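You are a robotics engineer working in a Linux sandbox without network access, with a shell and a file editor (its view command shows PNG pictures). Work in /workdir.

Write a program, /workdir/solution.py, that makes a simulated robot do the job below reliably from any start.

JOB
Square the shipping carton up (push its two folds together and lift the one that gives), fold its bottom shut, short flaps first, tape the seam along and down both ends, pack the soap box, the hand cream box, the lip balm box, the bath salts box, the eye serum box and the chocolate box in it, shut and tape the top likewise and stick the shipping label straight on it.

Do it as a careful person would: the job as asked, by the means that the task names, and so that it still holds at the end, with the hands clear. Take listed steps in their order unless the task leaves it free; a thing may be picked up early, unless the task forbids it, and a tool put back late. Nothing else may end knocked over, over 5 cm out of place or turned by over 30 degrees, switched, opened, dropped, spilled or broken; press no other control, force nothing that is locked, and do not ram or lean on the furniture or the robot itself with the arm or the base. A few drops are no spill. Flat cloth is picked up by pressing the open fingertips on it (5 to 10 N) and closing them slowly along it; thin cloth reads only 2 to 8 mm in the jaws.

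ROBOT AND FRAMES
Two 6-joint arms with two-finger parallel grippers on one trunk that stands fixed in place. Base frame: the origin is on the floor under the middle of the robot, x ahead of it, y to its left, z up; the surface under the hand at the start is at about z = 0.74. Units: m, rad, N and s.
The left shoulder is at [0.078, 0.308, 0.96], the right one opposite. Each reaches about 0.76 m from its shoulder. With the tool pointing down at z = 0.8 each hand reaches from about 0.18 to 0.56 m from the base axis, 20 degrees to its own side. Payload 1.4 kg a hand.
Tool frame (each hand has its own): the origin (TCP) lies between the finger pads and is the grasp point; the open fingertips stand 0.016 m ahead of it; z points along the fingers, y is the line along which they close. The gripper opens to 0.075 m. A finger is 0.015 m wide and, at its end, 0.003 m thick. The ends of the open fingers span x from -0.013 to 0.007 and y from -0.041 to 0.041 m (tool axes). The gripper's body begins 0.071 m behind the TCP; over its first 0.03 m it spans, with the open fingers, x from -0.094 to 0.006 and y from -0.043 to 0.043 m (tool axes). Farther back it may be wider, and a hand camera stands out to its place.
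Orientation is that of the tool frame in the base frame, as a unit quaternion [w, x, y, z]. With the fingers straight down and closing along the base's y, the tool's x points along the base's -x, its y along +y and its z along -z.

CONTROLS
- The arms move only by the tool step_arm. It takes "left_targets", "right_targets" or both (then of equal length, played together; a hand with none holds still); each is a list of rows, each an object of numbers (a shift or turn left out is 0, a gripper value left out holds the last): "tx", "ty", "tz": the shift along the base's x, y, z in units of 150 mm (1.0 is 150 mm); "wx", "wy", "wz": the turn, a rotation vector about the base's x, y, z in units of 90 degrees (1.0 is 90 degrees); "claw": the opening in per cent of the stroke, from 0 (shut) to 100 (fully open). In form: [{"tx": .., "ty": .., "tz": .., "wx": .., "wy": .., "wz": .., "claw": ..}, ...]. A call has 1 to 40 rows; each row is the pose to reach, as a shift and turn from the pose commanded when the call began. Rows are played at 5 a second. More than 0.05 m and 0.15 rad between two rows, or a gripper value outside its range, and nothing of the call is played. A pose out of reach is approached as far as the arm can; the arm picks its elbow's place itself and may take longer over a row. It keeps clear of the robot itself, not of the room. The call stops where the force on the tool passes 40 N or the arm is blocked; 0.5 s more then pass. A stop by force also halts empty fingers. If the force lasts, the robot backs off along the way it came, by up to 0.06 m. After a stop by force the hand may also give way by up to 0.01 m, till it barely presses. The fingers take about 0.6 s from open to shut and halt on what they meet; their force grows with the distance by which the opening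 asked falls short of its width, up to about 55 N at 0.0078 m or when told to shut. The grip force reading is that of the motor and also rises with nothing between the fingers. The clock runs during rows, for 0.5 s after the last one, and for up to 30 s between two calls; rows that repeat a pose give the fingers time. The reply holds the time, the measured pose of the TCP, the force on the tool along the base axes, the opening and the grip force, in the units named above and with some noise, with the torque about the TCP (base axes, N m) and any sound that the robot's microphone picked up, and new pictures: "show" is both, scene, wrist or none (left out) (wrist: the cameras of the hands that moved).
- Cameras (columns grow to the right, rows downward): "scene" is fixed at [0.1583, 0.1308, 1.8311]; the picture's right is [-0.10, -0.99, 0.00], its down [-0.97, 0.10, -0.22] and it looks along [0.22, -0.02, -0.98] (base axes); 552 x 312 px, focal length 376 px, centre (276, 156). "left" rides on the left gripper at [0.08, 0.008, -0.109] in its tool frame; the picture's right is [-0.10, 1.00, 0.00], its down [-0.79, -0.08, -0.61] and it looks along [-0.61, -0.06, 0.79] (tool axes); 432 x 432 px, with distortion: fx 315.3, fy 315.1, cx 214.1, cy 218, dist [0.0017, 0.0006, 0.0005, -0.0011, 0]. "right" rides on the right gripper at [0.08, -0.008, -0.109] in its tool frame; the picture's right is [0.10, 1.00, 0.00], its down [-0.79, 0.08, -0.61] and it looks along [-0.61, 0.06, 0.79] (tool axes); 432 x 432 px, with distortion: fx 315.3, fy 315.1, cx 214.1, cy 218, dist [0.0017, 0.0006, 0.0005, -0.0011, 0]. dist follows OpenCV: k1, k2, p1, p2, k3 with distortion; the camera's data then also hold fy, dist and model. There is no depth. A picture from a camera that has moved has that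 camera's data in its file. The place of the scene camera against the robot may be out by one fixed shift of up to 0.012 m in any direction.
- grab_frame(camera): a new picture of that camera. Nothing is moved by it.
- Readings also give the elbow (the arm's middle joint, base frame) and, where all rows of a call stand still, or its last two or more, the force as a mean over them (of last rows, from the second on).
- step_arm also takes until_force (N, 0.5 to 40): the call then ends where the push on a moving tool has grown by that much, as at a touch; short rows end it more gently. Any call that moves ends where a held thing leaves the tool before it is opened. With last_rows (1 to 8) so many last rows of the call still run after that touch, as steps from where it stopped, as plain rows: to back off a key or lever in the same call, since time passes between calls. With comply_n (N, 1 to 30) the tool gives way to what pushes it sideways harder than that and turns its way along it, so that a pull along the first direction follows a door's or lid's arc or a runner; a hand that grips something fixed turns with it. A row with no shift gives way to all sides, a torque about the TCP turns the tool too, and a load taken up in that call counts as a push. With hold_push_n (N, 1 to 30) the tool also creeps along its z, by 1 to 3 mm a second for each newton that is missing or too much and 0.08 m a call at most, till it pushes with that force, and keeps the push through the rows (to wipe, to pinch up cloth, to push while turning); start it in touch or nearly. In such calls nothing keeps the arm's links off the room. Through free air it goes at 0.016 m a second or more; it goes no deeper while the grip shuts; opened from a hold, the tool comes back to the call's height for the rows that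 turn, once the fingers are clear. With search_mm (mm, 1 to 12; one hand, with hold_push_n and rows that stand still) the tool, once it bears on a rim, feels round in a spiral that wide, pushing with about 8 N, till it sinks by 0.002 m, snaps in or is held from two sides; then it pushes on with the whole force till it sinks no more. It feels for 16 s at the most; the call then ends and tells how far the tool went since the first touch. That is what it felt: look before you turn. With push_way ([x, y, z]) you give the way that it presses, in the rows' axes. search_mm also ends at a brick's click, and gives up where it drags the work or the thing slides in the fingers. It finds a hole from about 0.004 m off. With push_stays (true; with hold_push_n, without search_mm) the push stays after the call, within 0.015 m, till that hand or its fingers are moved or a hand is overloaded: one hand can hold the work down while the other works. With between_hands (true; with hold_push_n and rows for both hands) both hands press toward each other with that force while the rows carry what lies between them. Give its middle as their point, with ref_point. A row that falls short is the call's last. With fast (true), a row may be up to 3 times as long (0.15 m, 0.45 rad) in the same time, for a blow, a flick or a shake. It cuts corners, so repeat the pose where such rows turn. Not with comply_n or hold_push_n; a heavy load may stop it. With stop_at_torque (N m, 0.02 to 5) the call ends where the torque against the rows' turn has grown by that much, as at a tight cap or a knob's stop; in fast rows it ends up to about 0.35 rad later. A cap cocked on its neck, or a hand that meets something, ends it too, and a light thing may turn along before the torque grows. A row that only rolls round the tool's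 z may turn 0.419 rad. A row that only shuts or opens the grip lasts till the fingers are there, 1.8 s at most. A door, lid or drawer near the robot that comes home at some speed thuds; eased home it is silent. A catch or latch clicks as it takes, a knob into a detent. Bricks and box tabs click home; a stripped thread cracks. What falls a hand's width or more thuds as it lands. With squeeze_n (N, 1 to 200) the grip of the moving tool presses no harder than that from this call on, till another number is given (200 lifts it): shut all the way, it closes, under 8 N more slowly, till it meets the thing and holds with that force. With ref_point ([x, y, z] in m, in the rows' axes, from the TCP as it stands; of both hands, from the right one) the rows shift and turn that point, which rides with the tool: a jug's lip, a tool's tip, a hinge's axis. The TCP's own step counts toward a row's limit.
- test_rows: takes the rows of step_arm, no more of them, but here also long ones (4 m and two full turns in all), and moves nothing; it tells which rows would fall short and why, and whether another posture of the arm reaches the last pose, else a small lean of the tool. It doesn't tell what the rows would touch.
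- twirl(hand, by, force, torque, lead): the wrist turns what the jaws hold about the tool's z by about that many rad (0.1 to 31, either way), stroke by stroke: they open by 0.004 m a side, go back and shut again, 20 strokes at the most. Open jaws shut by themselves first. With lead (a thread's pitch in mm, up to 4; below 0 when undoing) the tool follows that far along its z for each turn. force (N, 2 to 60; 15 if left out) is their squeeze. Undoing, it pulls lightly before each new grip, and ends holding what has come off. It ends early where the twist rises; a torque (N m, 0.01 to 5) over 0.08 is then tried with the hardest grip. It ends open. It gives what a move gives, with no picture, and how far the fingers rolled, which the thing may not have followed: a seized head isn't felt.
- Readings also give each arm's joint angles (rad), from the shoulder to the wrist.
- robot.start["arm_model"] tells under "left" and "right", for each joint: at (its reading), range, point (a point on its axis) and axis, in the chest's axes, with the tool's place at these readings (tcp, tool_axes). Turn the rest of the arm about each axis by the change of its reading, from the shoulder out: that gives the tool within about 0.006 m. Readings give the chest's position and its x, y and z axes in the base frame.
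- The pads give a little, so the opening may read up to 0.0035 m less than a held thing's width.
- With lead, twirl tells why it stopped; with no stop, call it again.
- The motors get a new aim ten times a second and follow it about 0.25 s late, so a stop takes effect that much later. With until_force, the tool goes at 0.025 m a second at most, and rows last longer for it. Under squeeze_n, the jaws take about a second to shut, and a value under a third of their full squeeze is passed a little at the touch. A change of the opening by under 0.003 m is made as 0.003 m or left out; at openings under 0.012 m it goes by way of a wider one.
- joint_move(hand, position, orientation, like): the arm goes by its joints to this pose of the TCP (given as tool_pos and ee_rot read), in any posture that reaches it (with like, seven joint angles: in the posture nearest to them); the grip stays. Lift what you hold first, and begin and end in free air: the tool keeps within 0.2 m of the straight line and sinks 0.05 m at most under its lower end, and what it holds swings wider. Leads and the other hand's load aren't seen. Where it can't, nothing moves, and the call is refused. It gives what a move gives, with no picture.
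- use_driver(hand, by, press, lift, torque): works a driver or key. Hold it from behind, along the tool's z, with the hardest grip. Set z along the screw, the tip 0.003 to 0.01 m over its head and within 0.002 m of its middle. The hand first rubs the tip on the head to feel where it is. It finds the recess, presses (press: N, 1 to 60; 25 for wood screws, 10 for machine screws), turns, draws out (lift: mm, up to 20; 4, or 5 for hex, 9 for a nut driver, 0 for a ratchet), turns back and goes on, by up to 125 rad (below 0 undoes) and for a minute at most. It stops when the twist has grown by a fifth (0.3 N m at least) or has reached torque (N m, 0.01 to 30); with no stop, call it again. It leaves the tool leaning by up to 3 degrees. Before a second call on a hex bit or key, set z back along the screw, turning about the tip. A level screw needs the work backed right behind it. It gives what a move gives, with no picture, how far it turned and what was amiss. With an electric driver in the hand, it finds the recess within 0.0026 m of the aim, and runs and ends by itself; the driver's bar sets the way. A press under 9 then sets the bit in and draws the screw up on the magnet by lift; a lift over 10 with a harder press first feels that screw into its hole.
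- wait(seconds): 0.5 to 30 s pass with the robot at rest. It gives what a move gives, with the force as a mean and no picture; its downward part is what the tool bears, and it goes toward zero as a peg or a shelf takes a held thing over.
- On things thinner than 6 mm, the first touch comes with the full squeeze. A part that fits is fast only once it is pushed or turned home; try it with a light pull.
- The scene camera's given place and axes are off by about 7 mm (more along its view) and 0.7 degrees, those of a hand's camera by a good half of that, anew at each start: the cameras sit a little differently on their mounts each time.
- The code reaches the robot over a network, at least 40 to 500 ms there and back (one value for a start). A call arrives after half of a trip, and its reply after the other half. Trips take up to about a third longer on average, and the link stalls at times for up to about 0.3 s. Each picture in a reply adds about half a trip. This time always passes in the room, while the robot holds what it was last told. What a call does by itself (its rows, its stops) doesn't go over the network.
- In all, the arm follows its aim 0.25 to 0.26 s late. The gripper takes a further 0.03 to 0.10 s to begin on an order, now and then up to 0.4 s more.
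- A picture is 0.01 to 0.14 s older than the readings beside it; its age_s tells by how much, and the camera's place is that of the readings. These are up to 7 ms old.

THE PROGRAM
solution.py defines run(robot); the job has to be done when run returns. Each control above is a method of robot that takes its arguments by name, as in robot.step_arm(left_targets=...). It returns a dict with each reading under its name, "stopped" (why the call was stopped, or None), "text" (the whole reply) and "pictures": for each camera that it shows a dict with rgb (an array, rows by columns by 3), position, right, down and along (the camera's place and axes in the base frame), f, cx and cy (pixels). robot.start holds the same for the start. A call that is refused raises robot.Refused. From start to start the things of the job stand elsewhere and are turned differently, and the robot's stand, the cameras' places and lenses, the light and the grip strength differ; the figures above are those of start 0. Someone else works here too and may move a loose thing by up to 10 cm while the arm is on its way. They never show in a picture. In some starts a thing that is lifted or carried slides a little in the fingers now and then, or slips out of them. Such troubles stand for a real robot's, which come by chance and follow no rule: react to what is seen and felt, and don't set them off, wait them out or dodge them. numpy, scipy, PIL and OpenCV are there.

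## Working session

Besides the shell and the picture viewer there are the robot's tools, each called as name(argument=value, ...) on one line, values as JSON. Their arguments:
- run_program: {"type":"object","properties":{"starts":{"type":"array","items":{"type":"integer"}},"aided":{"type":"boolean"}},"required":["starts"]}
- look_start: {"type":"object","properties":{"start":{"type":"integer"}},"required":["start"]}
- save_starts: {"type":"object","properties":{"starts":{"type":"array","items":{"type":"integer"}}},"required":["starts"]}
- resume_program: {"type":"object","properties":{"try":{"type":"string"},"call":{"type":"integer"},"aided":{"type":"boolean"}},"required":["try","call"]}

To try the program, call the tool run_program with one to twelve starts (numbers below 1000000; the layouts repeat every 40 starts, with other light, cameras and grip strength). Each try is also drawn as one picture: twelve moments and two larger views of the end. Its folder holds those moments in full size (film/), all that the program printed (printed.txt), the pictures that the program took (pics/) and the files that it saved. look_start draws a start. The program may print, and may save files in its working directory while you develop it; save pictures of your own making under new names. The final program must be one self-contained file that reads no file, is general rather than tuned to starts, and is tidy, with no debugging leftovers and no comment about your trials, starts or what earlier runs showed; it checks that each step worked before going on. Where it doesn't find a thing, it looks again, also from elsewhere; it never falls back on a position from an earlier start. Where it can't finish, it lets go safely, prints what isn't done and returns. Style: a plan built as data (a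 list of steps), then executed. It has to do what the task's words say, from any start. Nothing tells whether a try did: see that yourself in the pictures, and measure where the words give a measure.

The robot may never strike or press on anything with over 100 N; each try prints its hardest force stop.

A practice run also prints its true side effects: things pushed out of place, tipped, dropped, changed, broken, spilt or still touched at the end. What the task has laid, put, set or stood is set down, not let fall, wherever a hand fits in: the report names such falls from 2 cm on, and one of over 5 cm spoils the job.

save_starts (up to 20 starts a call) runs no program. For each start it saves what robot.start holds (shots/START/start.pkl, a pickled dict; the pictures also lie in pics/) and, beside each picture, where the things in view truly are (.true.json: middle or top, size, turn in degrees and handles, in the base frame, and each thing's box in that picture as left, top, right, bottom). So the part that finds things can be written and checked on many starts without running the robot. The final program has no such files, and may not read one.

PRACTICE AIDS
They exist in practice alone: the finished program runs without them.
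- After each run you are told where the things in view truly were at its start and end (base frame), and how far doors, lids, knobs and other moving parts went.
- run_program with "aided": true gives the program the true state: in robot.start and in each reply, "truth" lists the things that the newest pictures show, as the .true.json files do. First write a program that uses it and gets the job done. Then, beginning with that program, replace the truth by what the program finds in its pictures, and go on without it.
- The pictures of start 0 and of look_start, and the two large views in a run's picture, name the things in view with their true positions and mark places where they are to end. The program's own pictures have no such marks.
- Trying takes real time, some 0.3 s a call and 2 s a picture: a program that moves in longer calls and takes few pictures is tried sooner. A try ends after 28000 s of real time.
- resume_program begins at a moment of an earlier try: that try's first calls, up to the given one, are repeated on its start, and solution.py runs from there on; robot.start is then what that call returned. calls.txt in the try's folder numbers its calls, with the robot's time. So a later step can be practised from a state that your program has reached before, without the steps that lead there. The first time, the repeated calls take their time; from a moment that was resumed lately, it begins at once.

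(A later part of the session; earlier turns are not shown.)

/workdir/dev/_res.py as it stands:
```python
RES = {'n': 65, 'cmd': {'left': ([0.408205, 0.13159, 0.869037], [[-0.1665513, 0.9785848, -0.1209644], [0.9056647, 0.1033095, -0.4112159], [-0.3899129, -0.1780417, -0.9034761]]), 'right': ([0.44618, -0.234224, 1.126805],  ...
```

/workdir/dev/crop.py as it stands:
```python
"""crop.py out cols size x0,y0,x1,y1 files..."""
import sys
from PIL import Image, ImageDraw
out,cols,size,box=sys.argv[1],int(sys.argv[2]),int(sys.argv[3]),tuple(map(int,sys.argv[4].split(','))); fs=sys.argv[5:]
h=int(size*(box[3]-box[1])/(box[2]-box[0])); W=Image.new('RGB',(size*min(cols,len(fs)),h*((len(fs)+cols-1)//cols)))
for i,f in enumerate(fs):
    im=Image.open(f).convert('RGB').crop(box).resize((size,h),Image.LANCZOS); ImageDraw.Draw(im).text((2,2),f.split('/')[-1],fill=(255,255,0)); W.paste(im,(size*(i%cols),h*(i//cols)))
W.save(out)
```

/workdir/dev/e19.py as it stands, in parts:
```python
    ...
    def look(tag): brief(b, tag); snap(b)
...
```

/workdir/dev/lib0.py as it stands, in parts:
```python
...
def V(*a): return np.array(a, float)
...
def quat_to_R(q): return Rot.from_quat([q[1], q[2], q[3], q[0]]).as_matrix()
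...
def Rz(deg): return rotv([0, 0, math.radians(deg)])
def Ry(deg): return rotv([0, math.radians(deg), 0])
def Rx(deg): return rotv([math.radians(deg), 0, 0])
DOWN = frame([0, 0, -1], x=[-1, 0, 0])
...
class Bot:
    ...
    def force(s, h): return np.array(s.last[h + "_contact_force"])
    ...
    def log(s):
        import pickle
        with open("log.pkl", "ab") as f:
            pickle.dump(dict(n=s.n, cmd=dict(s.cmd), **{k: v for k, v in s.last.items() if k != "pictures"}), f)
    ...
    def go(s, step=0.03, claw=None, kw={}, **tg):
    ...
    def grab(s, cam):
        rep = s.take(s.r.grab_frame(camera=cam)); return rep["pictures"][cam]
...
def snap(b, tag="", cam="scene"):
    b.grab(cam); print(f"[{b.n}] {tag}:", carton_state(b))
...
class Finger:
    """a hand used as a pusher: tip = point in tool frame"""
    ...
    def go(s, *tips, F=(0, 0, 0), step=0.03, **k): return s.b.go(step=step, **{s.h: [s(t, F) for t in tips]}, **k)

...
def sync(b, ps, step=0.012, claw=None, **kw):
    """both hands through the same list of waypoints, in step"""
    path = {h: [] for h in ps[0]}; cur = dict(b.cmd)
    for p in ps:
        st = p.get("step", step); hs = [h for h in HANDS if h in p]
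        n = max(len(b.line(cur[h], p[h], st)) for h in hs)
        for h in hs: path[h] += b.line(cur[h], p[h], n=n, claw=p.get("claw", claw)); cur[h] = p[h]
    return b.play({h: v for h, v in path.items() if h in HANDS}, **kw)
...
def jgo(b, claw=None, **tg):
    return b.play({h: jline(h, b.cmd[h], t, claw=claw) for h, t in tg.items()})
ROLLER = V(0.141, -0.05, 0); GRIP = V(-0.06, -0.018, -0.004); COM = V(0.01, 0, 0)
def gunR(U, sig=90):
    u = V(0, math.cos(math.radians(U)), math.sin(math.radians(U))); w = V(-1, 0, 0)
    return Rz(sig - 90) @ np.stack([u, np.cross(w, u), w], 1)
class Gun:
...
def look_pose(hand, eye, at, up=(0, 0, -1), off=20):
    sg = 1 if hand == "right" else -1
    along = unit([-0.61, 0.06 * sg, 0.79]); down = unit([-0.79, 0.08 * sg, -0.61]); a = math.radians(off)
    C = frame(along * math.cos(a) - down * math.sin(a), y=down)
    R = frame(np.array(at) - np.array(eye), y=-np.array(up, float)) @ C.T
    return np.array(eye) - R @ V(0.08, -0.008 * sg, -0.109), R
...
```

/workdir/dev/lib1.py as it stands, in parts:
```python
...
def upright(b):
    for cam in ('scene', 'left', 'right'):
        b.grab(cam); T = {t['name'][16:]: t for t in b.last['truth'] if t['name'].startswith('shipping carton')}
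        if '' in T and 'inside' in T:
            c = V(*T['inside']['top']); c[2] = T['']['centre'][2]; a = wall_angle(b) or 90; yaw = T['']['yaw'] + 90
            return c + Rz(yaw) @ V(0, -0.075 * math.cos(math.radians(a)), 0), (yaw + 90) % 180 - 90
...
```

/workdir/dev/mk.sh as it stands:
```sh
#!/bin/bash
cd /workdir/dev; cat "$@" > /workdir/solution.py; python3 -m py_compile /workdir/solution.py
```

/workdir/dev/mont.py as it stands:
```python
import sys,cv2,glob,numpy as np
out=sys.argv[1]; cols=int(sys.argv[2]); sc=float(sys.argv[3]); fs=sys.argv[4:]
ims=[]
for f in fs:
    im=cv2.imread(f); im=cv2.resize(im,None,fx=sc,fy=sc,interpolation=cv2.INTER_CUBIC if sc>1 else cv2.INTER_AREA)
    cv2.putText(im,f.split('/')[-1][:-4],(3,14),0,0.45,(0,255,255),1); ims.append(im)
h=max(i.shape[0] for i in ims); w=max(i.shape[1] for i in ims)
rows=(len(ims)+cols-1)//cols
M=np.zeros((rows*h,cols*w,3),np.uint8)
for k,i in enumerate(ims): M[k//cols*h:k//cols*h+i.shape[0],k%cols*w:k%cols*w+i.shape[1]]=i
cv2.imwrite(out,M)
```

View /tmp/m2.png

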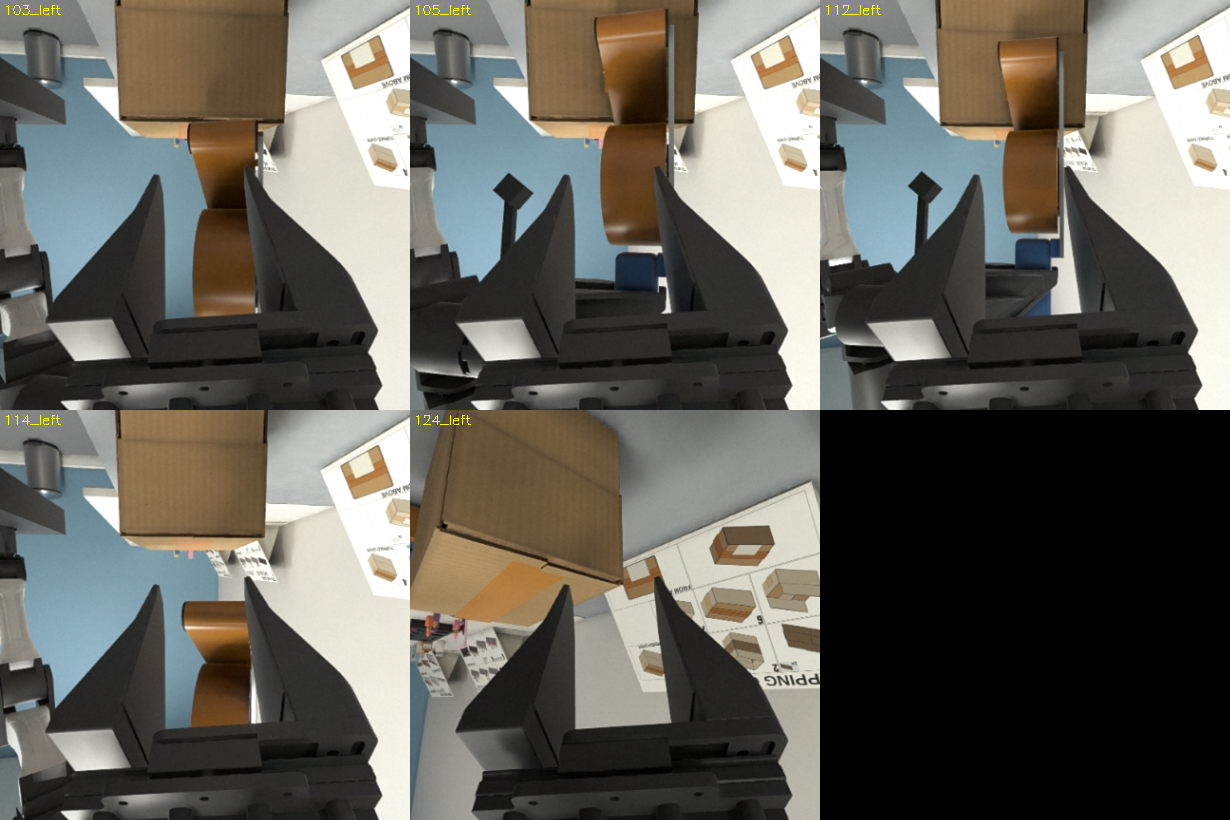

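View /tmp/m.png

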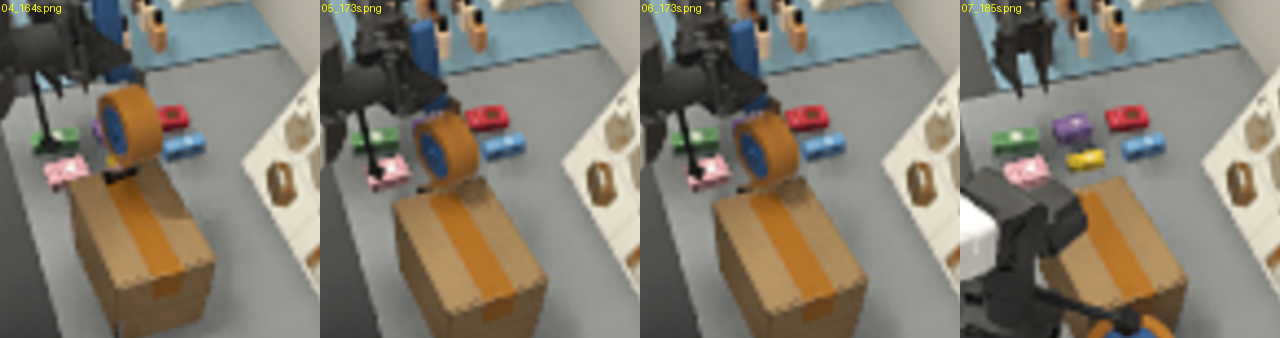

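```bash
cd /workdir; python dev/crop.py /tmp/a.png 1 640 20,100,240,250 runs/055_start13/pics/124_left.png; python dev/crop.py /tmp/b.png 1 640 110,100,330,250 runs/053_start13/pics/130_left.png;  python dev/crop.py /tmp/c.png 1 640 110,60,330,210 runs/055_start13/pics/114_left.png; python dev/crop.py /tmp/d.png 1 640 300,165,388,225 runs/050_start13/film/06_150s.png; python dev/mont.py /tmp/m.png 2 1 /tmp/a.png /tmp/b.png /tmp/c.png /tmp/d.png
```

```text
(no output)
```

View /tmp/m.png

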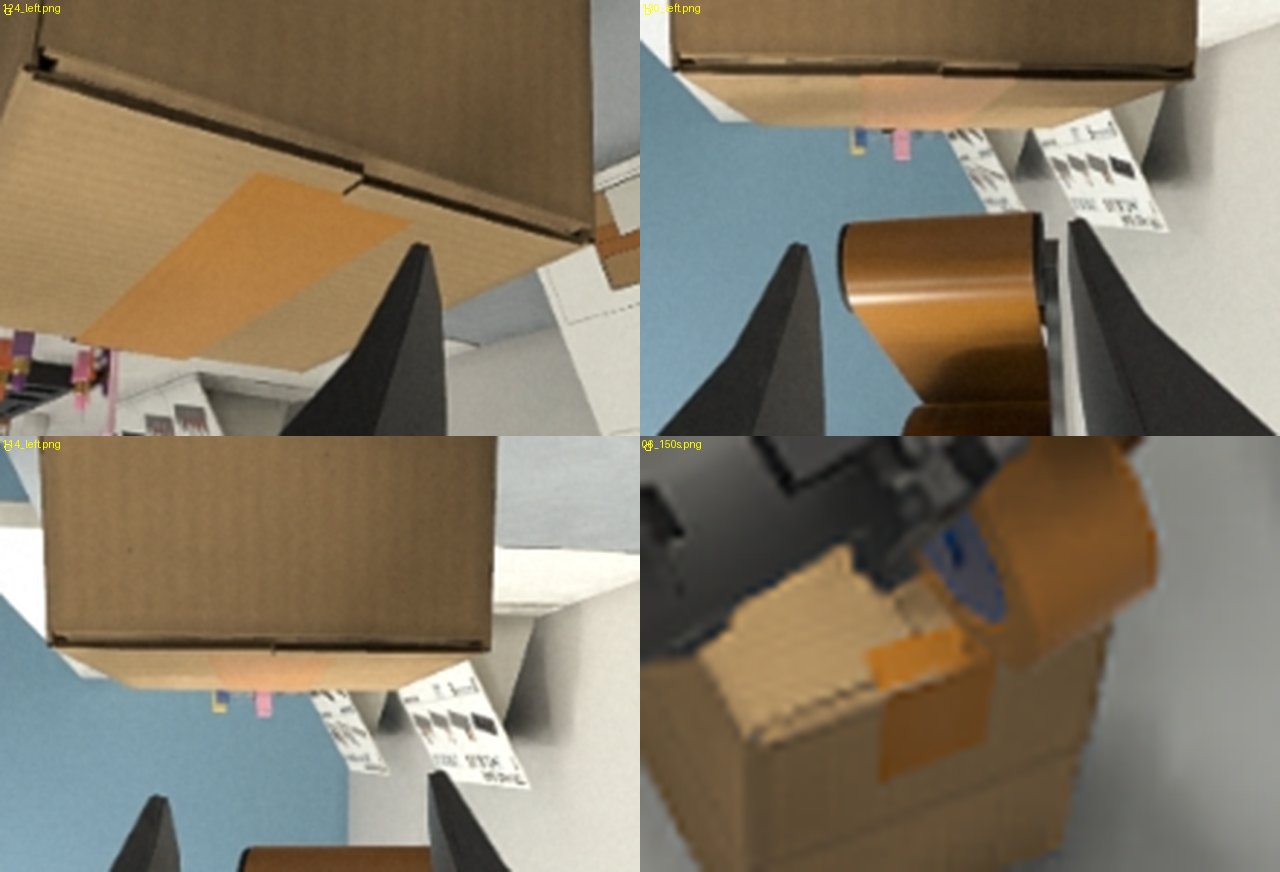

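```bash
cd /workdir/dev
cat > lib2.py <<'E'
BUTT = V(-0.153, -0.018, 0)
def strip(b, gun, c, yaw, zt, look=lambda: None):
    Y = Rz(yaw); o = V(c[0], c[1], zt)
    def G(y, z, U, fy=0, fz=0, x=0, sg=0): return gun(o + Y @ V(x, y, z), gunR(U, 90 + yaw + sg), F=Y @ V(0, fy, fz), wt=4.3)
    at = lambda: Y.T @ (gun.at() - o)
    def st(tag, *ps, step=0.012, **kw):
        rep = b.go(right=list(ps), step=step, kw=kw); print(f'[{b.n}]', tag, 'roller', (at() * 1000).round(0), b.force('right').round(0))
        return 'snap' in rep['text']
    L = Finger(b, 'left', Y @ Rx(-35) @ Rz(-90) @ DOWN)
    b.go(left=L(o + Y @ V(0, 0.05, 0.0), (0, -4, -24)), step=0.02)
    st('near', G(-0.14, -0.056, -40), step=0.02)
    st('wall', G(-0.115, -0.054, -40), G(-0.112, -0.054, -40, 7))
    st('up', G(-0.112, -0.012, -40, 7), step=0.01)
    st('roll', G(-0.112, -0.004, -44, 1), G(-0.112, 0.03, -75), G(-0.10, 0.035, -104), G(-0.08, 0.03, -104), G(-0.075, 0.018, -104), G(-0.07, 0.018, -104, 1, -8), G(-0.035, 0.018, -102, 2, -8))
    b.go(left=[L(o + Y @ V(0, 0.07, 0.0)), L(o + Y @ V(0, 0.12, 0.005)), L(o + Y @ V(-0.02, 0.29, 0.02))], step=0.03)
    st('roll', G(0.10, 0.018, -102, 2, -8), G(0.115, 0.02, -95), G(0.15, 0.02, -80), step=0.015)
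    for z, U in ((0.0, -75), (-0.01, -70), (-0.02, -65)):
        if st('cut', G(0.15, z, U)): break
    look()
    st('away', G(0.16, 0.06, -85), step=0.02)
def spin(b, gun, c, yaw, goal, zt, look=lambda: None, F=6):
    """half a turn of the carton between the left fingertip and the gun's butt"""
    L = Finger(b, 'left', DOWN); z = zt - 0.028
    def pose(m, al, rho, f=0, up=0):
        d = Rz(al) @ V(0, 1, 0); m = V(m[0], m[1], z + up)
        RL = Rz(al * (0.6 if al > 0 else 0.3)) @ Ry(-12 - 0.15 * al) @ Rx(-45) @ DOWN
        G = Ry(-10 - 0.2 * al) @ Rz(-90 + 0.25 * al) @ Ry(-20)
        return dict(left=L(m + d * (rho + 0.003), -f * d, R=RL), right=gun(m - d * (rho + 0.006 * abs(math.sin(math.radians(al)))), G, BUTT, f * d, wt=4.3))
    p = pose(c, yaw, 0.16, 0, 0.06); jgo(b, right=p['right']); b.go(left=p['left'], claw=0)
    steps = [(c, yaw, 45, 0.1135), (goal, -45, 45, 0.0785), (goal, -45, 0, 0.1135)]; prev = None
    for m, a0, a1, rho in steps:
        ps = [dict(pose(m, a, 0.165), step=0.03) for a in (np.linspace(prev, a0, 5) if prev is not None else [a0])]
        ps += [dict(pose(m, a0, rho + 0.015), step=0.02), pose(m, a0, rho), pose(m, a0, rho, F)]
        ps += [dict(pose(m + (goal - m) * k, a0 + (a1 - a0) * k, rho, F), step=0.018) for k in np.linspace(0, 1, 7)[1:]]
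        ps += [pose(goal, a1, rho), pose(goal, a1, rho + 0.015)]
        sync(b, ps); prev = a1; look()
    sync(b, [dict(pose(goal, 0, 0.165, 0, 0.06), step=0.03)])
def straddle(b, c, yaw, zt):
    Y = Rz(yaw); o = V(c[0], c[1], zt); L = Finger(b, 'left', Y @ Rx(-35) @ Rz(-90) @ DOWN)
    jgo(b, left=L(o + Y @ V(0, 0.08, 0.06)), claw=55); b.go(left=L(o + Y @ V(0, 0.05, 0.0)), step=0.015)
E
cat > e24.py <<'E'
def run(robot):
    b = Bot(robot); c, yaw = V(0.447, 0.042, 0.864), 4; zt = 0.916; goal = V(0.42, -0.02, 0.864)
    gun = Gun(b, Rz(180) @ DOWN)
    strip(b, gun, c, yaw, zt); snap(b)
    b.go(right=gun(V(0.44, -0.2, 1.0), gunR(-95)), step=0.04)
    spin(b, gun, c, yaw, goal, zt, lambda: snap(b))
    c, yaw = upright(b) or (goal, 0); print(c, yaw)
    jgo(b, right=gun(V(c[0], c[1] - 0.19, zt), gunR(-60))); straddle(b, c, yaw, zt)
    strip(b, gun, c, yaw, zt); snap(b)
    b.go(right=gun(V(0.44, -0.2, 1.0), gunR(-95)), step=0.04)
    o = V(c[0], c[1], zt); jgo(b, left=look_pose('left', o + V(-0.1, 0.27, 0.10), o + V(0, 0.1, -0.02))); b.grab('left')
E
cat dry.py | head -70; ./mk.sh _res.py lib0.py lib1.py lib2.py e24.py; python dry.py 046 65 -q -c | grep -v roller
```

```text
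"""dry.py RUN CALL [START]: runs solution.py on an ideal robot, from the state logged at that call"""
import sys, pickle, glob, numpy as np, importlib.util, os, math
sys.path.insert(0,'/workdir/dev'); import geo
os.chdir('/tmp')
spec = importlib.util.spec_from_file_location('sol', '/workdir/solution.py'); S = importlib.util.module_from_spec(spec); spec.loader.exec_module(S)
d = glob.glob(f'/workdir/runs/{int(sys.argv[1]):03d}_*')[0]; n = int(sys.argv[2]); st = int(d.split('start')[1]) % 40
start = pickle.load(open(f'/workdir/shots/{st}/start.pkl', 'rb'))
L = []
with open(d + '/log.pkl', 'rb') as f:
    try:
        while True: L.append(pickle.load(f))
    except EOFError: pass
E = [l for l in L if l['n'] <= n]; later = [l for l in L if l['n'] >= n]
class Fake:
    class Refused(Exception): pass
    def __init__(s):
        s.start = dict(start); s.rows = 0; s.worst = {h: 9 for h in S.HANDS}
        if E: s.start.update({k: v for k, v in E[-1].items() if k not in ('n', 'cmd')})
        s.state = dict(s.start); s.cmd = dict(E[-1]['cmd']) if E else {h: (np.array(start[h + '_tool_pos']), S.quat_to_R(start[h + '_ee_rot'])) for h in S.HANDS}
        if later and 'truth' in later[0]: s.state['truth'] = later[0]['truth']
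    def step_arm(s, **k):
        m = 0; W = {}; rep = ''
        for h in S.HANDS:
            rows = k.get(h + '_targets')
            if not rows: continue
            p0, R0 = s.cmd[h]; pl, Rl = p0, R0; m = len(rows)
            for r in rows:
                p = p0 + 0.15 * np.array([r.get(a, 0) for a in ('tx', 'ty', 'tz')]); R = S.rotv(math.pi / 2 * np.array([r.get(a, 0) for a in ('wx', 'wy', 'wz')])) @ R0
                if np.linalg.norm(p - pl) > 0.05 or np.linalg.norm(S.logr(R @ Rl.T)) > 0.15: print('  STEP TOO LONG', h, p.round(3))
                pl, Rl = p, R; q, mg = S.aik(h, p, R); s.worst[h] = min(s.worst[h], mg)
                if 'claw' in r: s.state[h + '_opening'] = 0.00075 * r['claw']
                P, tip = geo.hand_points(h, s.state[h + '_opening']); W.setdefault(h, []).append(P @ R.T + p)
            ob = getattr(S, 'OBST', []) + [(np.array([0, 0, 0.24]), np.eye(3), np.array([2, 2, 0.5])), (np.array([0, 0, 0.5]), np.eye(3), np.array([0.18, 0.45, 0.39]))]
            D = np.array([np.min([geo.box_dist(w, *o) for o in ob], 0) for w in W[h]])
            rep += f" {h[0]}: tip {D[:, tip].min() * 1000:.0f}@{D[:, tip].min(1).argmin()} body {D[:, ~tip].min() * 1000:.0f}@{D[:, ~tip].min(1).argmin()}"
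            s.cmd[h] = (p, R); s.state[h + '_tool_pos'] = list(p); s.state[h + '_ee_rot'] = S.R_to_quat(R); s.state[h + '_joint angles'] = list(np.insert(q, 2, 0))
        s.state['t'] += 0.2 * m + 0.7
        for h in S.HANDS:
            if h not in W: W[h] = [geo.hand_points(h, s.state[h + '_opening'])[0] @ s.cmd[h][1].T + s.cmd[h][0]] * m
        from scipy.spatial import cKDTree
        hh = [cKDTree(a).query(c)[0].min() for a, c in zip(W['left'], W['right'])]
        if '-c' in sys.argv: print(f'  call {m} rows{rep} hands {min(hh) * 1000:.0f}@{np.argmin(hh)}')
        return dict(s.state, stopped=None, text='t:', pictures={})
    def wait(s, seconds): s.state['t'] += seconds; return dict(s.state, stopped=None, text='t:', pictures={})
    def grab_frame(s, camera): return dict(s.state, stopped=None, text='t:', pictures={camera: start['pictures'][camera]})
S.DRY = True; S.Bot.log = lambda s: None
if '-q' in sys.argv: S.brief = lambda *a, **k: None; S.snap = lambda *a, **k: None
f = Fake(); S.run(f); print('dry: t', round(f.state['t']), 'worst margin', {h: round(v, 2) for h, v in f.worst.items()})
  call 2 rows l: tip 93@1 body 113@1 hands 290@1
  call 8 rows r: tip 245@7 body 130@7 hands 255@7
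  call 7 rows r: tip 246@0 body 128@6 hands 205@6
  call 5 rows r: tip 259@0 body 134@0 hands 205@0
  call 36 rows r: tip 302@0 body 165@0 hands 81@35
  call 11 rows l: tip 119@0 body 139@0 hands 59@2
  call 18 rows r: tip 335@9 body 176@9 hands 108@9
  call 3 rows r: tip 358@2 body 196@2 hands 139@0
  call 2 rows r: tip 347@1 body 187@1 hands 148@0
  call 2 rows r: tip 337@1 body 178@1 hands 157@0
  call 7 rows r: tip 345@0 body 185@0 hands 131@6
  call 10 rows r: tip 409@0 body 251@0 hands 167@0
  call 20 rows r: tip 233@19 body 243@19 hands 375@19
  call 12 rows l: tip 193@0 body 174@10 hands 308@11
  call 28 rows l: tip 132@27 body 33@27 r: tip 166@9 body 178@21 hands 135@21
  bias IK left [0.54  0.11  0.899] [ 0.15  1.32  0.24  1.57  0.78 -0.12] -0.29
  IK! left row 12/42 e=-0.0039 p=[0.522 0.122 0.899] q=[ 0.13  1.21  0.44  1.45  0.78 -0.09]
  call 40 rows l: tip 106@1 body 33@0 r: tip 89@13 body 93@13 hands 77@35
  call 2 rows l: tip 144@0 body 40@1 r: tip 180@0 body 187@0 hands 140@0
  bias IK left [0.54  0.11  0.899] [ 0.15  1.32  0.24  1.57  0.78 -0.12] -0.29
  bias IK left [0.515 0.084 0.899] [ 0.21  1.31  0.24  1.53  0.78 -0.04] -0.05
  IK! left row 13/34 e=-0.0039 p=[0.522 0.122 0.899] q=[ 0.13  1.21  0.44  1.45  0.78 -0.09]
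  call 34 rows l: tip 106@2 body 33@2 r: tip 89@14 body 93@14 hands 153@22
  call 3 rows l: tip 164@0 body 144@0 r: tip 191@0 body 202@0 hands 271@0
[0.44718258 0.03938891 0.864     ] 4.0
  call 27 rows r: tip 218@6 body 161@14 hands 316@2
  call 12 rows l: tip 191@0 body 169@0 hands 308@11
  call 5 rows l: tip 172@4 body 191@4 hands 271@4
  call 5 rows l: tip 93@4 body 113@4 hands 271@0
  call 7 rows r: tip 245@6 body 130@6 hands 255@6
  call 7 rows r: tip 246@0 body 128@6 hands 206@6
  call 5 rows r: tip 259@0 body 134@0 hands 205@0
  call 36 rows r: tip 301@0 body 165@0 hands 81@35
  call 11 rows l: tip 119@0 body 139@0 hands 59@2
  call 18 rows r: tip 335@9 body 176@9 hands 108@9
  call 3 rows r: tip 358@2 body 197@2 hands 139@0
  call 2 rows r: tip 348@1 body 187@1 hands 148@0
  call 2 rows r: tip 337@1 body 178@1 hands 157@0
  call 7 rows r: tip 346@0 body 186@0 hands 131@6
  call 10 rows r: tip 409@0 body 251@0 hands 166@0
  call 6 rows l: tip 195@0 body 176@5 hands 351@5
dry: t 247 worst margin {'left': -0.29, 'right': np.float64(0.08)}
```

```bash
cd /workdir/dev; python - <<'E'
s=open('lib2.py').read()
s=s.replace("Ry(-12 - 0.15 * al) @ Rx(-45)","Ry(-18) @ Rx(-48)")
s=s.replace("(c, yaw, 45, 0.1135), (goal, -45, 45, 0.0785), (goal, -45, 0, 0.1135)]; prev = None","(c, yaw, 45, 0.1135, None), (goal, -45, 45, 0.0785, 10), (goal, -45, 0, 0.1135, -10)]")
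s=s.replace("for m, a0, a1, rho in steps:","for m, a0, a1, rho, corner in steps:")
s=s.replace("ps = [dict(pose(m, a, 0.165), step=0.03) for a in (np.linspace(prev, a0, 5) if prev is not None else [a0])]","ps = [dict(pose(m, a0, 0.15) if corner is None else pose(m, corner, 0.168), step=0.035)]")
s=s.replace("ps += [dict(pose(m, a0, rho + 0.015), step=0.02)","ps += [dict(pose(m, a0, rho + 0.02), step=0.035)").replace("pose(goal, a1, rho + 0.015)]","pose(goal, a1, rho + 0.02)]").replace("sync(b, ps); prev = a1; look()","sync(b, ps); look()")
open('lib2.py','w').write(s)
E
./mk.sh _res.py lib0.py lib1.py lib2.py e24.py; python dry.py 046 65 -q | grep -v roller
```

```text
[0.44718258 0.03938891 0.864     ] 4.0
dry: t 243 worst margin {'left': np.float64(0.15), 'right': np.float64(0.08)}
```

resume_program(try="046_start13", call=65, aided=true)

```text
start 13: the program ran to its end; ended at 238 s after 39 calls; force stops 0; side effects: order gun is still touched; picture: runs/056_start13/film.png
truly, at the start (base frame, m): shipping carton middle [0.485, 0.11, 0.742], turned -90.0 degrees; soap box middle [0.39, 0.31, 0.754], turned -86.0 degrees; shipping carton inside top [0.443, 0.11, 0.818], turned -90.0 degrees; hand cream box middle [0.39, 0.405, 0.755], turned -95.0 degrees; lip balm box middle [0.512, 0.31, 0.752], turned -93.0 degrees; bath salts box middle [0.512, 0.405, 0.756], turned -84.0 degrees; eye serum box middle [0.634, 0.31, 0.756], turned -88.0 degrees; chocolate box middle [0.634, 0.405, 0.751], turned -94.0 degrees; shipping label middle [0.47, -0.41, 0.815], turned -90.0 degrees; shipping carton back bottom flap middle [0.399, -0.04, 0.751], turned to 0.0 degrees (shut 90.0, open 0.0); shipping carton front bottom flap middle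 [0.399, 0.11, 0.742], turned to 0.0 degrees (shut 90.0, open 0.0); shipping carton left bottom flap middle [0.403, 0.145, 0.748], turned to 0.0 degrees (shut 90.0, open 0.0); shipping carton back wall middle [0.485, -0.04, 0.751], turned to 178.0 degrees (shut 90.0, open 0.0); shipping carton left wall middle [0.485, 0.145, 0.748], turned to 2.0 degrees (shut 90.0, open 0.0); shipping carton back top flap middle [0.571, -0.04, 0.751], turned to 0.0 degrees (shut 90.0, open 0.0); shipping carton front top flap middle [0.571, 0.11, 0.742], turned to 0.0 degrees (shut 90.0, open 0.0)
truly, at the end (base frame, m): shipping carton middle [0.499, 0.032, 0.864], turned 88.0 degrees; shipping carton inside top [0.422, 0.035, 0.906], turned 88.0 degrees; lip balm box middle [0.512, 0.31, 0.752], turned -93.0 degrees; bath salts box middle [0.512, 0.405, 0.756], turned -84.0 degrees; eye serum box middle [0.634, 0.31, 0.756], turned -88.0 degrees; chocolate box middle [0.634, 0.405, 0.751], turned -94.0 degrees; shipping label middle [0.47, -0.41, 0.815], turned -90.0 degrees; blue tape gun middle [0.46, -0.239, 1.167], turned -76.0 degrees; shipping carton right bottom flap middle [0.423, 0.111, 0.908], turned to 90.0 degrees (shut 90.0, open 0.0); shipping carton right wall middle [0.426, 0.149, 0.864], turned to 88.0 degrees (shut 90.0, open 0.0); shipping carton back bottom flap middle [0.383, 0.041, 0.912], turned to 90.3 degrees (shut 90.0, open 0.0); shipping carton front bottom flap middle [0.46, 0.033, 0.912], turned to 90.3 degrees (shut 90.0, open 0.0); shipping carton back wall middle [0.345, 0.042, 0.864], turned to 92.0 degrees (shut 90.0, open 0.0); shipping carton left bottom flap middle [0.421, -0.037, 0.908], turned to 90.0 degrees (shut 90.0, open 0.0); shipping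 carton right top flap middle [0.426, 0.15, 0.782], turned to -1.2 degrees (shut 90.0, open 0.0); shipping carton back top flap middle [0.346, 0.042, 0.778], turned to 0.4 degrees (shut 90.0, open 0.0)
truly, parts that move: shipping carton back bottom flap turns from 90 (shut) to 0 (open) degrees: 0 at the start, 0 to 90.3 on the way, 90.3 at the end; shipping carton front bottom flap turns from 90 (shut) to 0 (open) degrees: 0 at the start, 0 to 90.3 on the way, 90.3 at the end; shipping carton left bottom flap turns from 90 (shut) to 0 (open) degrees: 0 at the start, 0 to 90.2 on the way, 90 at the end; shipping carton back wall turns from 90 (shut) to 0 (open) degrees: 178 at the start, 92 to 178 on the way, 92 at the end; shipping carton left wall turns from 90 (shut) to 0 (open) degrees: 2 at the start, 2 to 88 on the way, 88 at the end; shipping carton back top flap turns from 90 (shut) to 0 (open) degrees: 0 at the start, 0 to 0.4 on the way, 0.4 at the end; shipping carton front top flap turns from 90 (shut) to 0 (open) degrees: 0 at the start, 0 to 0.4 on the way, 0.4 at the end; shipping carton right bottom flap turns from 90 (shut) to 0 (open) degrees: 90 at the start, 89.9 to 90 on the way, 90 at the end
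[67] near roller [   1. -141.  -52.] [-3.  1. -1.]
[68] wall roller [   1. -113.  -50.] [ 1. -8. -5.]
  [69] NOTE ['heard: rip']
[69] up roller [  -2. -113.  -19.] [-2. -8. -6.]
  [70] NOTE ['heard: snap, rip, rip']
[70] roll roller [ -1. -28.  15.] [ 0. -2.  4.]
  [72] NOTE ['heard: rip, rip']
[72] roll roller [ -0. 154.  18.] [ 1.  2. -3.]
  [73] NOTE ['heard: snap']
[73] cut roller [  3. 158.  15.] [ 1.  2. -3.]
[74] away roller [  2. 163.  67.] [-4. -6. -7.]
[75] : C[0.371, 0.041, 0.864] yaw -86.0 tilt 90 Bb=90.3 Bw=92 Fb=90.3 Ft=0.4 Lb=90 Lw=88 Rb=90
[80] : C[0.364, -0.063, 0.864] yaw -49.0 tilt 90 Bb=90.3 Fb=90.2 Lb=90 Lw=88 Rb=90 Rw=88
[82] : C[0.459, -0.083, 0.864] yaw 32.0 tilt 90 Bb=90.2 Bw=92 Fb=90.2 Lb=89.9 Lt=0 Lw=88 Rb=89.9
[84] : C[0.49, -0.023, 0.864] yaw 84.0 tilt 90 Bb=90.2 Bw=92 Fb=90.2 Lb=89.9 Lw=88 Rb=89.9 Rw=88
[ 0.4132736  -0.01239688  0.864     ] -6.0
  bias IK right [ 0.384 -0.326  0.965] [-0.26 -0.16  3.1  -1.37  1.41  0.87] -0.04
  IK! right row 6/7 e=-0.0239 p=[ 0.389 -0.326  0.999] q=[-0.26 -0.17  3.08 -1.46  1.41  0.91]
  [91] NOTE ['right hand out of reach, approached as far as the arm can: row 7 (row 7: joint 3 at its end (1 is at the shoul']
[91] near roller [   2. -143.  -49.] [ 2.  0. -2.]
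  bias IK right [ 0.387 -0.301  0.967] [-0.11 -0.19  3.1  -1.34  1.57  0.87] -0.05
  bias IK right [ 0.387 -0.298  0.967] [-0.09 -0.19  3.1  -1.34  1.59  0.87] -0.04
  IK! right row 0/7 e=-0.0212 p=[ 0.388 -0.32   0.982] q=[-0.23 -0.24  3.08 -1.3   1.44  0.87]
[92] wall roller [  23. -113.  -21.] [-3. -9. -4.]
  IK! right row 0/5 e=-0.0079 p=[ 0.388 -0.267  1.017] q=[-0.06 -0.3   3.06 -1.33  1.47  1.  ]
[93] up roller [  23. -113.    9.] [-1. -7. -8.]
  [94] NOTE ['heard: rip']
[94] roll roller [  4. -28.  16.] [ 0. -1. -3.]
  [96] NOTE ['heard: snap']
[96] roll roller [ 18. 159.  48.] [ 3.  4. -2.]
[97] cut roller [ 20. 161.  33.] [ 1.  2. -3.]
[98] cut roller [ 22. 165.  36.] [ 1.  3. -2.]
[99] cut roller [ 24. 170.  39.] [ 0.  1. -2.]
[100] away roller [ 21. 166.  93.] [-1. -1. -5.]
[101] : C[0.499, 0.032, 0.864] yaw 88.0 tilt 90 Bb=90.3 Bt=0.4 Bw=92 Fb=90.3 Rb=90 Rw=88
```

```bash
cd /workdir; ls runs/056_start13/film | tr '\n' ' '; python dev/crop.py /tmp/m.png 4 320 220,70,430,280 runs/056_start13/film/0{1,3,4,5,6,7,9}_*.png runs/056_start13/film/11_*.png; python dev/mont.py /tmp/m2.png 1 1 $(ls runs/056_start13/pics/*_left.png | tail -1)
```

```text
00_140s.png 01_155s.png 02_165s.png 03_175s.png 04_181s.png 05_188s.png 06_194s.png 07_195s.png 08_207s.png 09_233s.png 10_233s.png 11_238s.png 
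```

View /tmp/m.png

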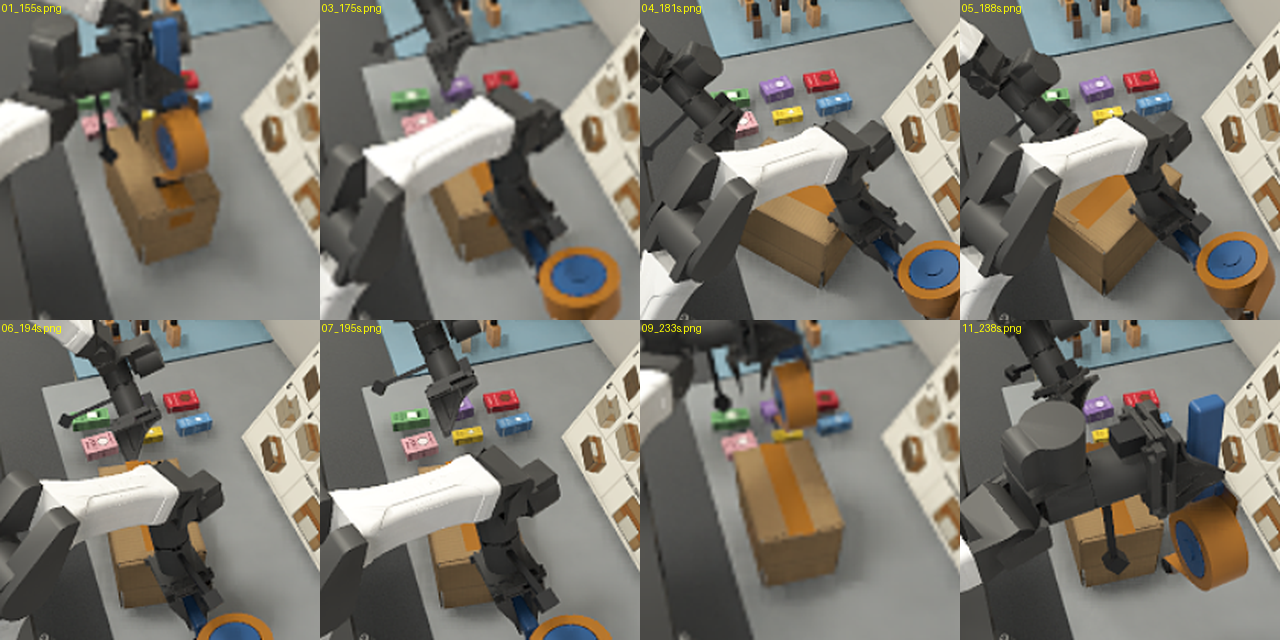

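View /tmp/m2.png

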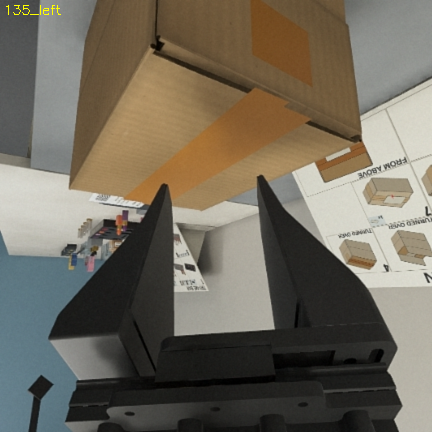

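```bash
cd /workdir
cat > /tmp/g.py <<'E'
import pickle,glob,numpy as np,sys
sys.path.insert(0,'/workdir/dev')
from lib0 import *
T=Rz(180)@DOWN
for r in ('046','048','049','051','052','053','054','056'):
    last=None
    with open(glob.glob(f'/workdir/runs/{r}_*/log.pkl')[0],'rb') as fh:
        L=[]
        while True:
            try: L.append(pickle.load(fh))
            except Exception: break
    for d0,d in zip(L,L[1:]):
        g=[t for t in d.get('truth',[]) if 'gun' in t['name']]
        if not g or g[0]==last or g[0]['tilt']<20: continue
        g=last=g[0]
        if d['n']-d0['n']<2: continue
        p=np.array(d0['right_tool_pos']); R=quat_to_R(d0['right_ee_rot']); G=R@T.T
        c=p-G@GRIP; h=c+G@V(-0.0935,-0.0185,0)
        dc=np.array(g['centre'])-c; dh=np.array(g['handles'][0])-h
        a=lambda v: math.degrees(math.atan2(v[2],v[1]))
        print(r,d0['n'],'U %.0f'%a(G[:,0]),'dU %.1f'%(a(np.array(g['centre'])-g['handles'][0])-a(c-h)),'dc',(dc*1000).round(0),'dh',(dh*1000).round(0),'F',d0['right_contact_force'],'foot',g['foot_top_z'][0],'read %.3f'%((c+G@ROLLER)[2]-0.012))
E
python /tmp/g.py; cat > /tmp/rect2.py <<'E'
import json,numpy as np,cv2,math
from PIL import Image
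f='/workdir/runs/056_start13/pics/135_left'; C=json.load(open(f+'.json')); im=np.array(Image.open(f+'.png').convert('RGB'))
q=np.float32([[160,37],[358,133],[345,0],[165,0]])
Image.fromarray(cv2.resize(im[0:160,140:380],None,fx=4,fy=4,interpolation=cv2.INTER_CUBIC)).save('/tmp/m.png')
E
python /tmp/rect2.py
```

```text
046 59 U -95 dU -3.2 dc [  2.  -4. -11.] dh [  7.   1. -13.] F [0.2, 0.8, -4.5] foot 0.856 read 0.873
048 72 U -75 dU -11.5 dc [ 0. -3. 12.] dh [ 4. 16. 11.] F [-1.4, -0.8, -5.2] foot 0.933 read 0.942
048 74 U -82 dU -10.1 dc [ -1.  34. -14.] dh [  3.  51. -17.] F [-1.7, -0.9, -5.5] foot 0.93 read 0.956
048 76 U -87 dU -11.2 dc [ 12.   5. -24.] dh [ 15.  24. -29.] F [-1.6, -1.8, -4.6] foot 0.911 read 0.947
048 78 U -94 dU -5.4 dc [ 4. 26. -6.] dh [ 7. 34. -8.] F [-2.2, -1.7, 4.3] foot 0.911 read 0.923
048 80 U -93 dU -5.6 dc [ 4. 29. -5.] dh [ 6. 39. -8.] F [-0.6, -2.6, 3.8] foot 0.911 read 0.923
049 85 U -93 dU -5.4 dc [  7. -10.  -5.] dh [ 8. -1. -8.] F [0.2, -2.4, 4.3] foot 0.911 read 0.923
049 89 U -92 dU -1.3 dc [ 6. 26. -8.] dh [ 6. 28. -9.] F [-0.7, -2.5, 3.3] foot 0.912 read 0.923
049 91 U -88 dU -5.9 dc [ 9.  1. -6.] dh [11. 10. -8.] F [-1.2, -3.5, 4.4] foot 0.913 read 0.925
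049 93 U -88 dU -6.9 dc [ 6. 13. -2.] dh [ 8. 25. -4.] F [-0.8, -2.7, -0.6] foot 0.917 read 0.927
049 95 U -89 dU -1.7 dc [  4.   3. -46.] dh [  5.   6. -46.] F [-2.8, -5.5, -5.9] foot 0.886 read 0.934
049 97 U -84 dU -11.1 dc [  8. -19.  60.] dh [ 8. -1. 56.] F [-0.4, 0.4, -3.7] foot 0.952 read 0.904
051 72 U -66 dU -23.4 dc [  7.  61. 111.] dh [ -4. 100. 111.] F [0.0, -0.8, -3.5] foot 0.956 read 0.881
051 75 U -105 dU -7.2 dc [  1.   5. -39.] dh [  7.  16. -44.] F [-1.4, -1.2, -4.4] foot 0.922 read 0.967
051 79 U -105 dU -6.3 dc [ 8. -9. -5.] dh [  9.   1. -10.] F [-0.5, -2.9, -2.0] foot 0.923 read 0.933
051 83 U -104 dU 2.2 dc [-3. 98. -7.] dh [-5. 95. -6.] F [-1.0, -2.0, -1.5] foot 0.925 read 0.935
051 85 U -96 dU 4.6 dc [15. 67. 32.] dh [10. 59. 33.] F [0.4, 2.2, 0.1] foot 0.971 read 0.941
051 87 U -85 dU 3.9 dc [ 15. -31. -38.] dh [ 23. -37. -37.] F [-2.6, -5.2, -5.9] foot 0.946 read 0.996
051 89 U -75 dU 1.7 dc [ 16. -29. -30.] dh [ 22. -32. -29.] F [2.0, 3.3, -3.1] foot 0.93 read 0.989
051 91 U -66 dU -3.5 dc [ 10. -35. -72.] dh [ 24. -29. -70.] F [1.6, 3.2, -2.7] foot 0.88 read 0.995
051 93 U -62 dU -10.4 dc [  8. -35.  29.] dh [ 13. -18.  32.] F [0.1, 0.2, -3.2] foot 0.927 read 0.951
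052 71 U -103 dU -6.6 dc [  1.   2. -19.] dh [  5.  11. -25.] F [-0.9, -2.7, -5.0] foot 0.909 read 0.934
052 75 U -101 dU -5.1 dc [ 7. -8. -4.] dh [ 8. -0. -8.] F [-1.5, -3.6, 1.1] foot 0.91 read 0.920
052 79 U -101 dU -5.4 dc [  3. 136.  -4.] dh [ -1. 144.  -9.] F [-1.1, -1.4, 1.4] foot 0.91 read 0.920
052 81 U -100 dU 3.3 dc [ 7. 58.  5.] dh [ 3. 52.  6.] F [-2.7, -6.1, 0.5] foot 0.925 read 0.922
052 83 U -91 dU 4.1 dc [ 15. -31. -33.] dh [ 22. -38. -32.] F [-2.6, -5.3, -5.9] foot 0.909 read 0.945
052 85 U -81 dU 2.2 dc [ 14. -33. -31.] dh [ 21. -37. -31.] F [1.0, 1.1, -4.2] foot 0.888 read 0.939
052 87 U -72 dU 3.2 dc [ 14. -31. -35.] dh [ 21. -37. -37.] F [-0.5, -1.9, -4.5] foot 0.867 read 0.939
052 89 U -63 dU -9.0 dc [  8. -20.  20.] dh [10. -6. 23.] F [0.9, 1.9, -3.4] foot 0.906 read 0.940
053 83 U -101 dU -5.3 dc [  1. 139.  -4.] dh [ -3. 147.  -8.] F [-1.4, -2.5, 1.3] foot 0.91 read 0.920
053 85 U -100 dU -9.6 dc [ 8. 36. -3.] dh [  3.  49. -11.] F [-2.5, -4.5, 0.9] foot 0.912 read 0.922
053 87 U -103 dU -9.8 dc [  9.  -1. -44.] dh [  7.  13. -53.] F [-2.3, -6.8, -6.1] foot 0.876 read 0.926
053 89 U -106 dU -6.1 dc [  9.  -8. -10.] dh [  6.   1. -15.] F [2.4, 4.9, -2.2] foot 0.877 read 0.891
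053 93 U -105 dU 5.1 dc [ 11. -28.  -4.] dh [ 15. -35.  -0.] F [-0.2, 3.8, 3.3] foot 0.883 read 0.890
053 95 U -92 dU 4.7 dc [ 13. -27. -12.] dh [ 19. -34. -11.] F [0.2, 1.4, 2.4] foot 0.888 read 0.901
053 97 U -81 dU -10.8 dc [ 4.  6. 53.] dh [14. 24. 51.] F [0.3, 2.4, 0.8] foot 0.952 read 0.911
054 75 U -60 dU -4.0 dc [ -2.  19. -15.] dh [  3.  25. -13.] F [0.0, 0.1, -5.2] foot 0.792 read 0.865
056 74 U -84 dU -15.5 dc [   4. -383.   26.] dh [   8. -358.   20.] F [-3.7, -5.7, -6.6] foot 0.98 read 0.971
056 79 U 157 dU -1.1 dc [-19.  28.  -2.] dh [-25.  26.  -3.] F [-2.4, -1.7, -5.3] foot 0.848 read 0.981
056 81 U 157 dU 4.7 dc [-81. -63. -16.] dh [-76. -59.  -9.] F [0.6, -0.3, -4.3] foot 0.851 read 0.981
056 83 U 160 dU -0.5 dc [  6. -26.  57.] dh [  0. -28.  57.] F [1.2, 0.4, -3.8] foot 0.91 read 0.968
056 85 U 160 dU -231.1 dc [-10.   7.   2.] dh [   7. -108.  128.] F [0.8, 0.6, -5.8] foot 0.836 read 1.028
056 100 U -83 dU -13.7 dc [  22. -324.   24.] dh [  25. -302.   19.] F [-1.0, -1.4, -4.7] foot 1.006 read 0.997
```

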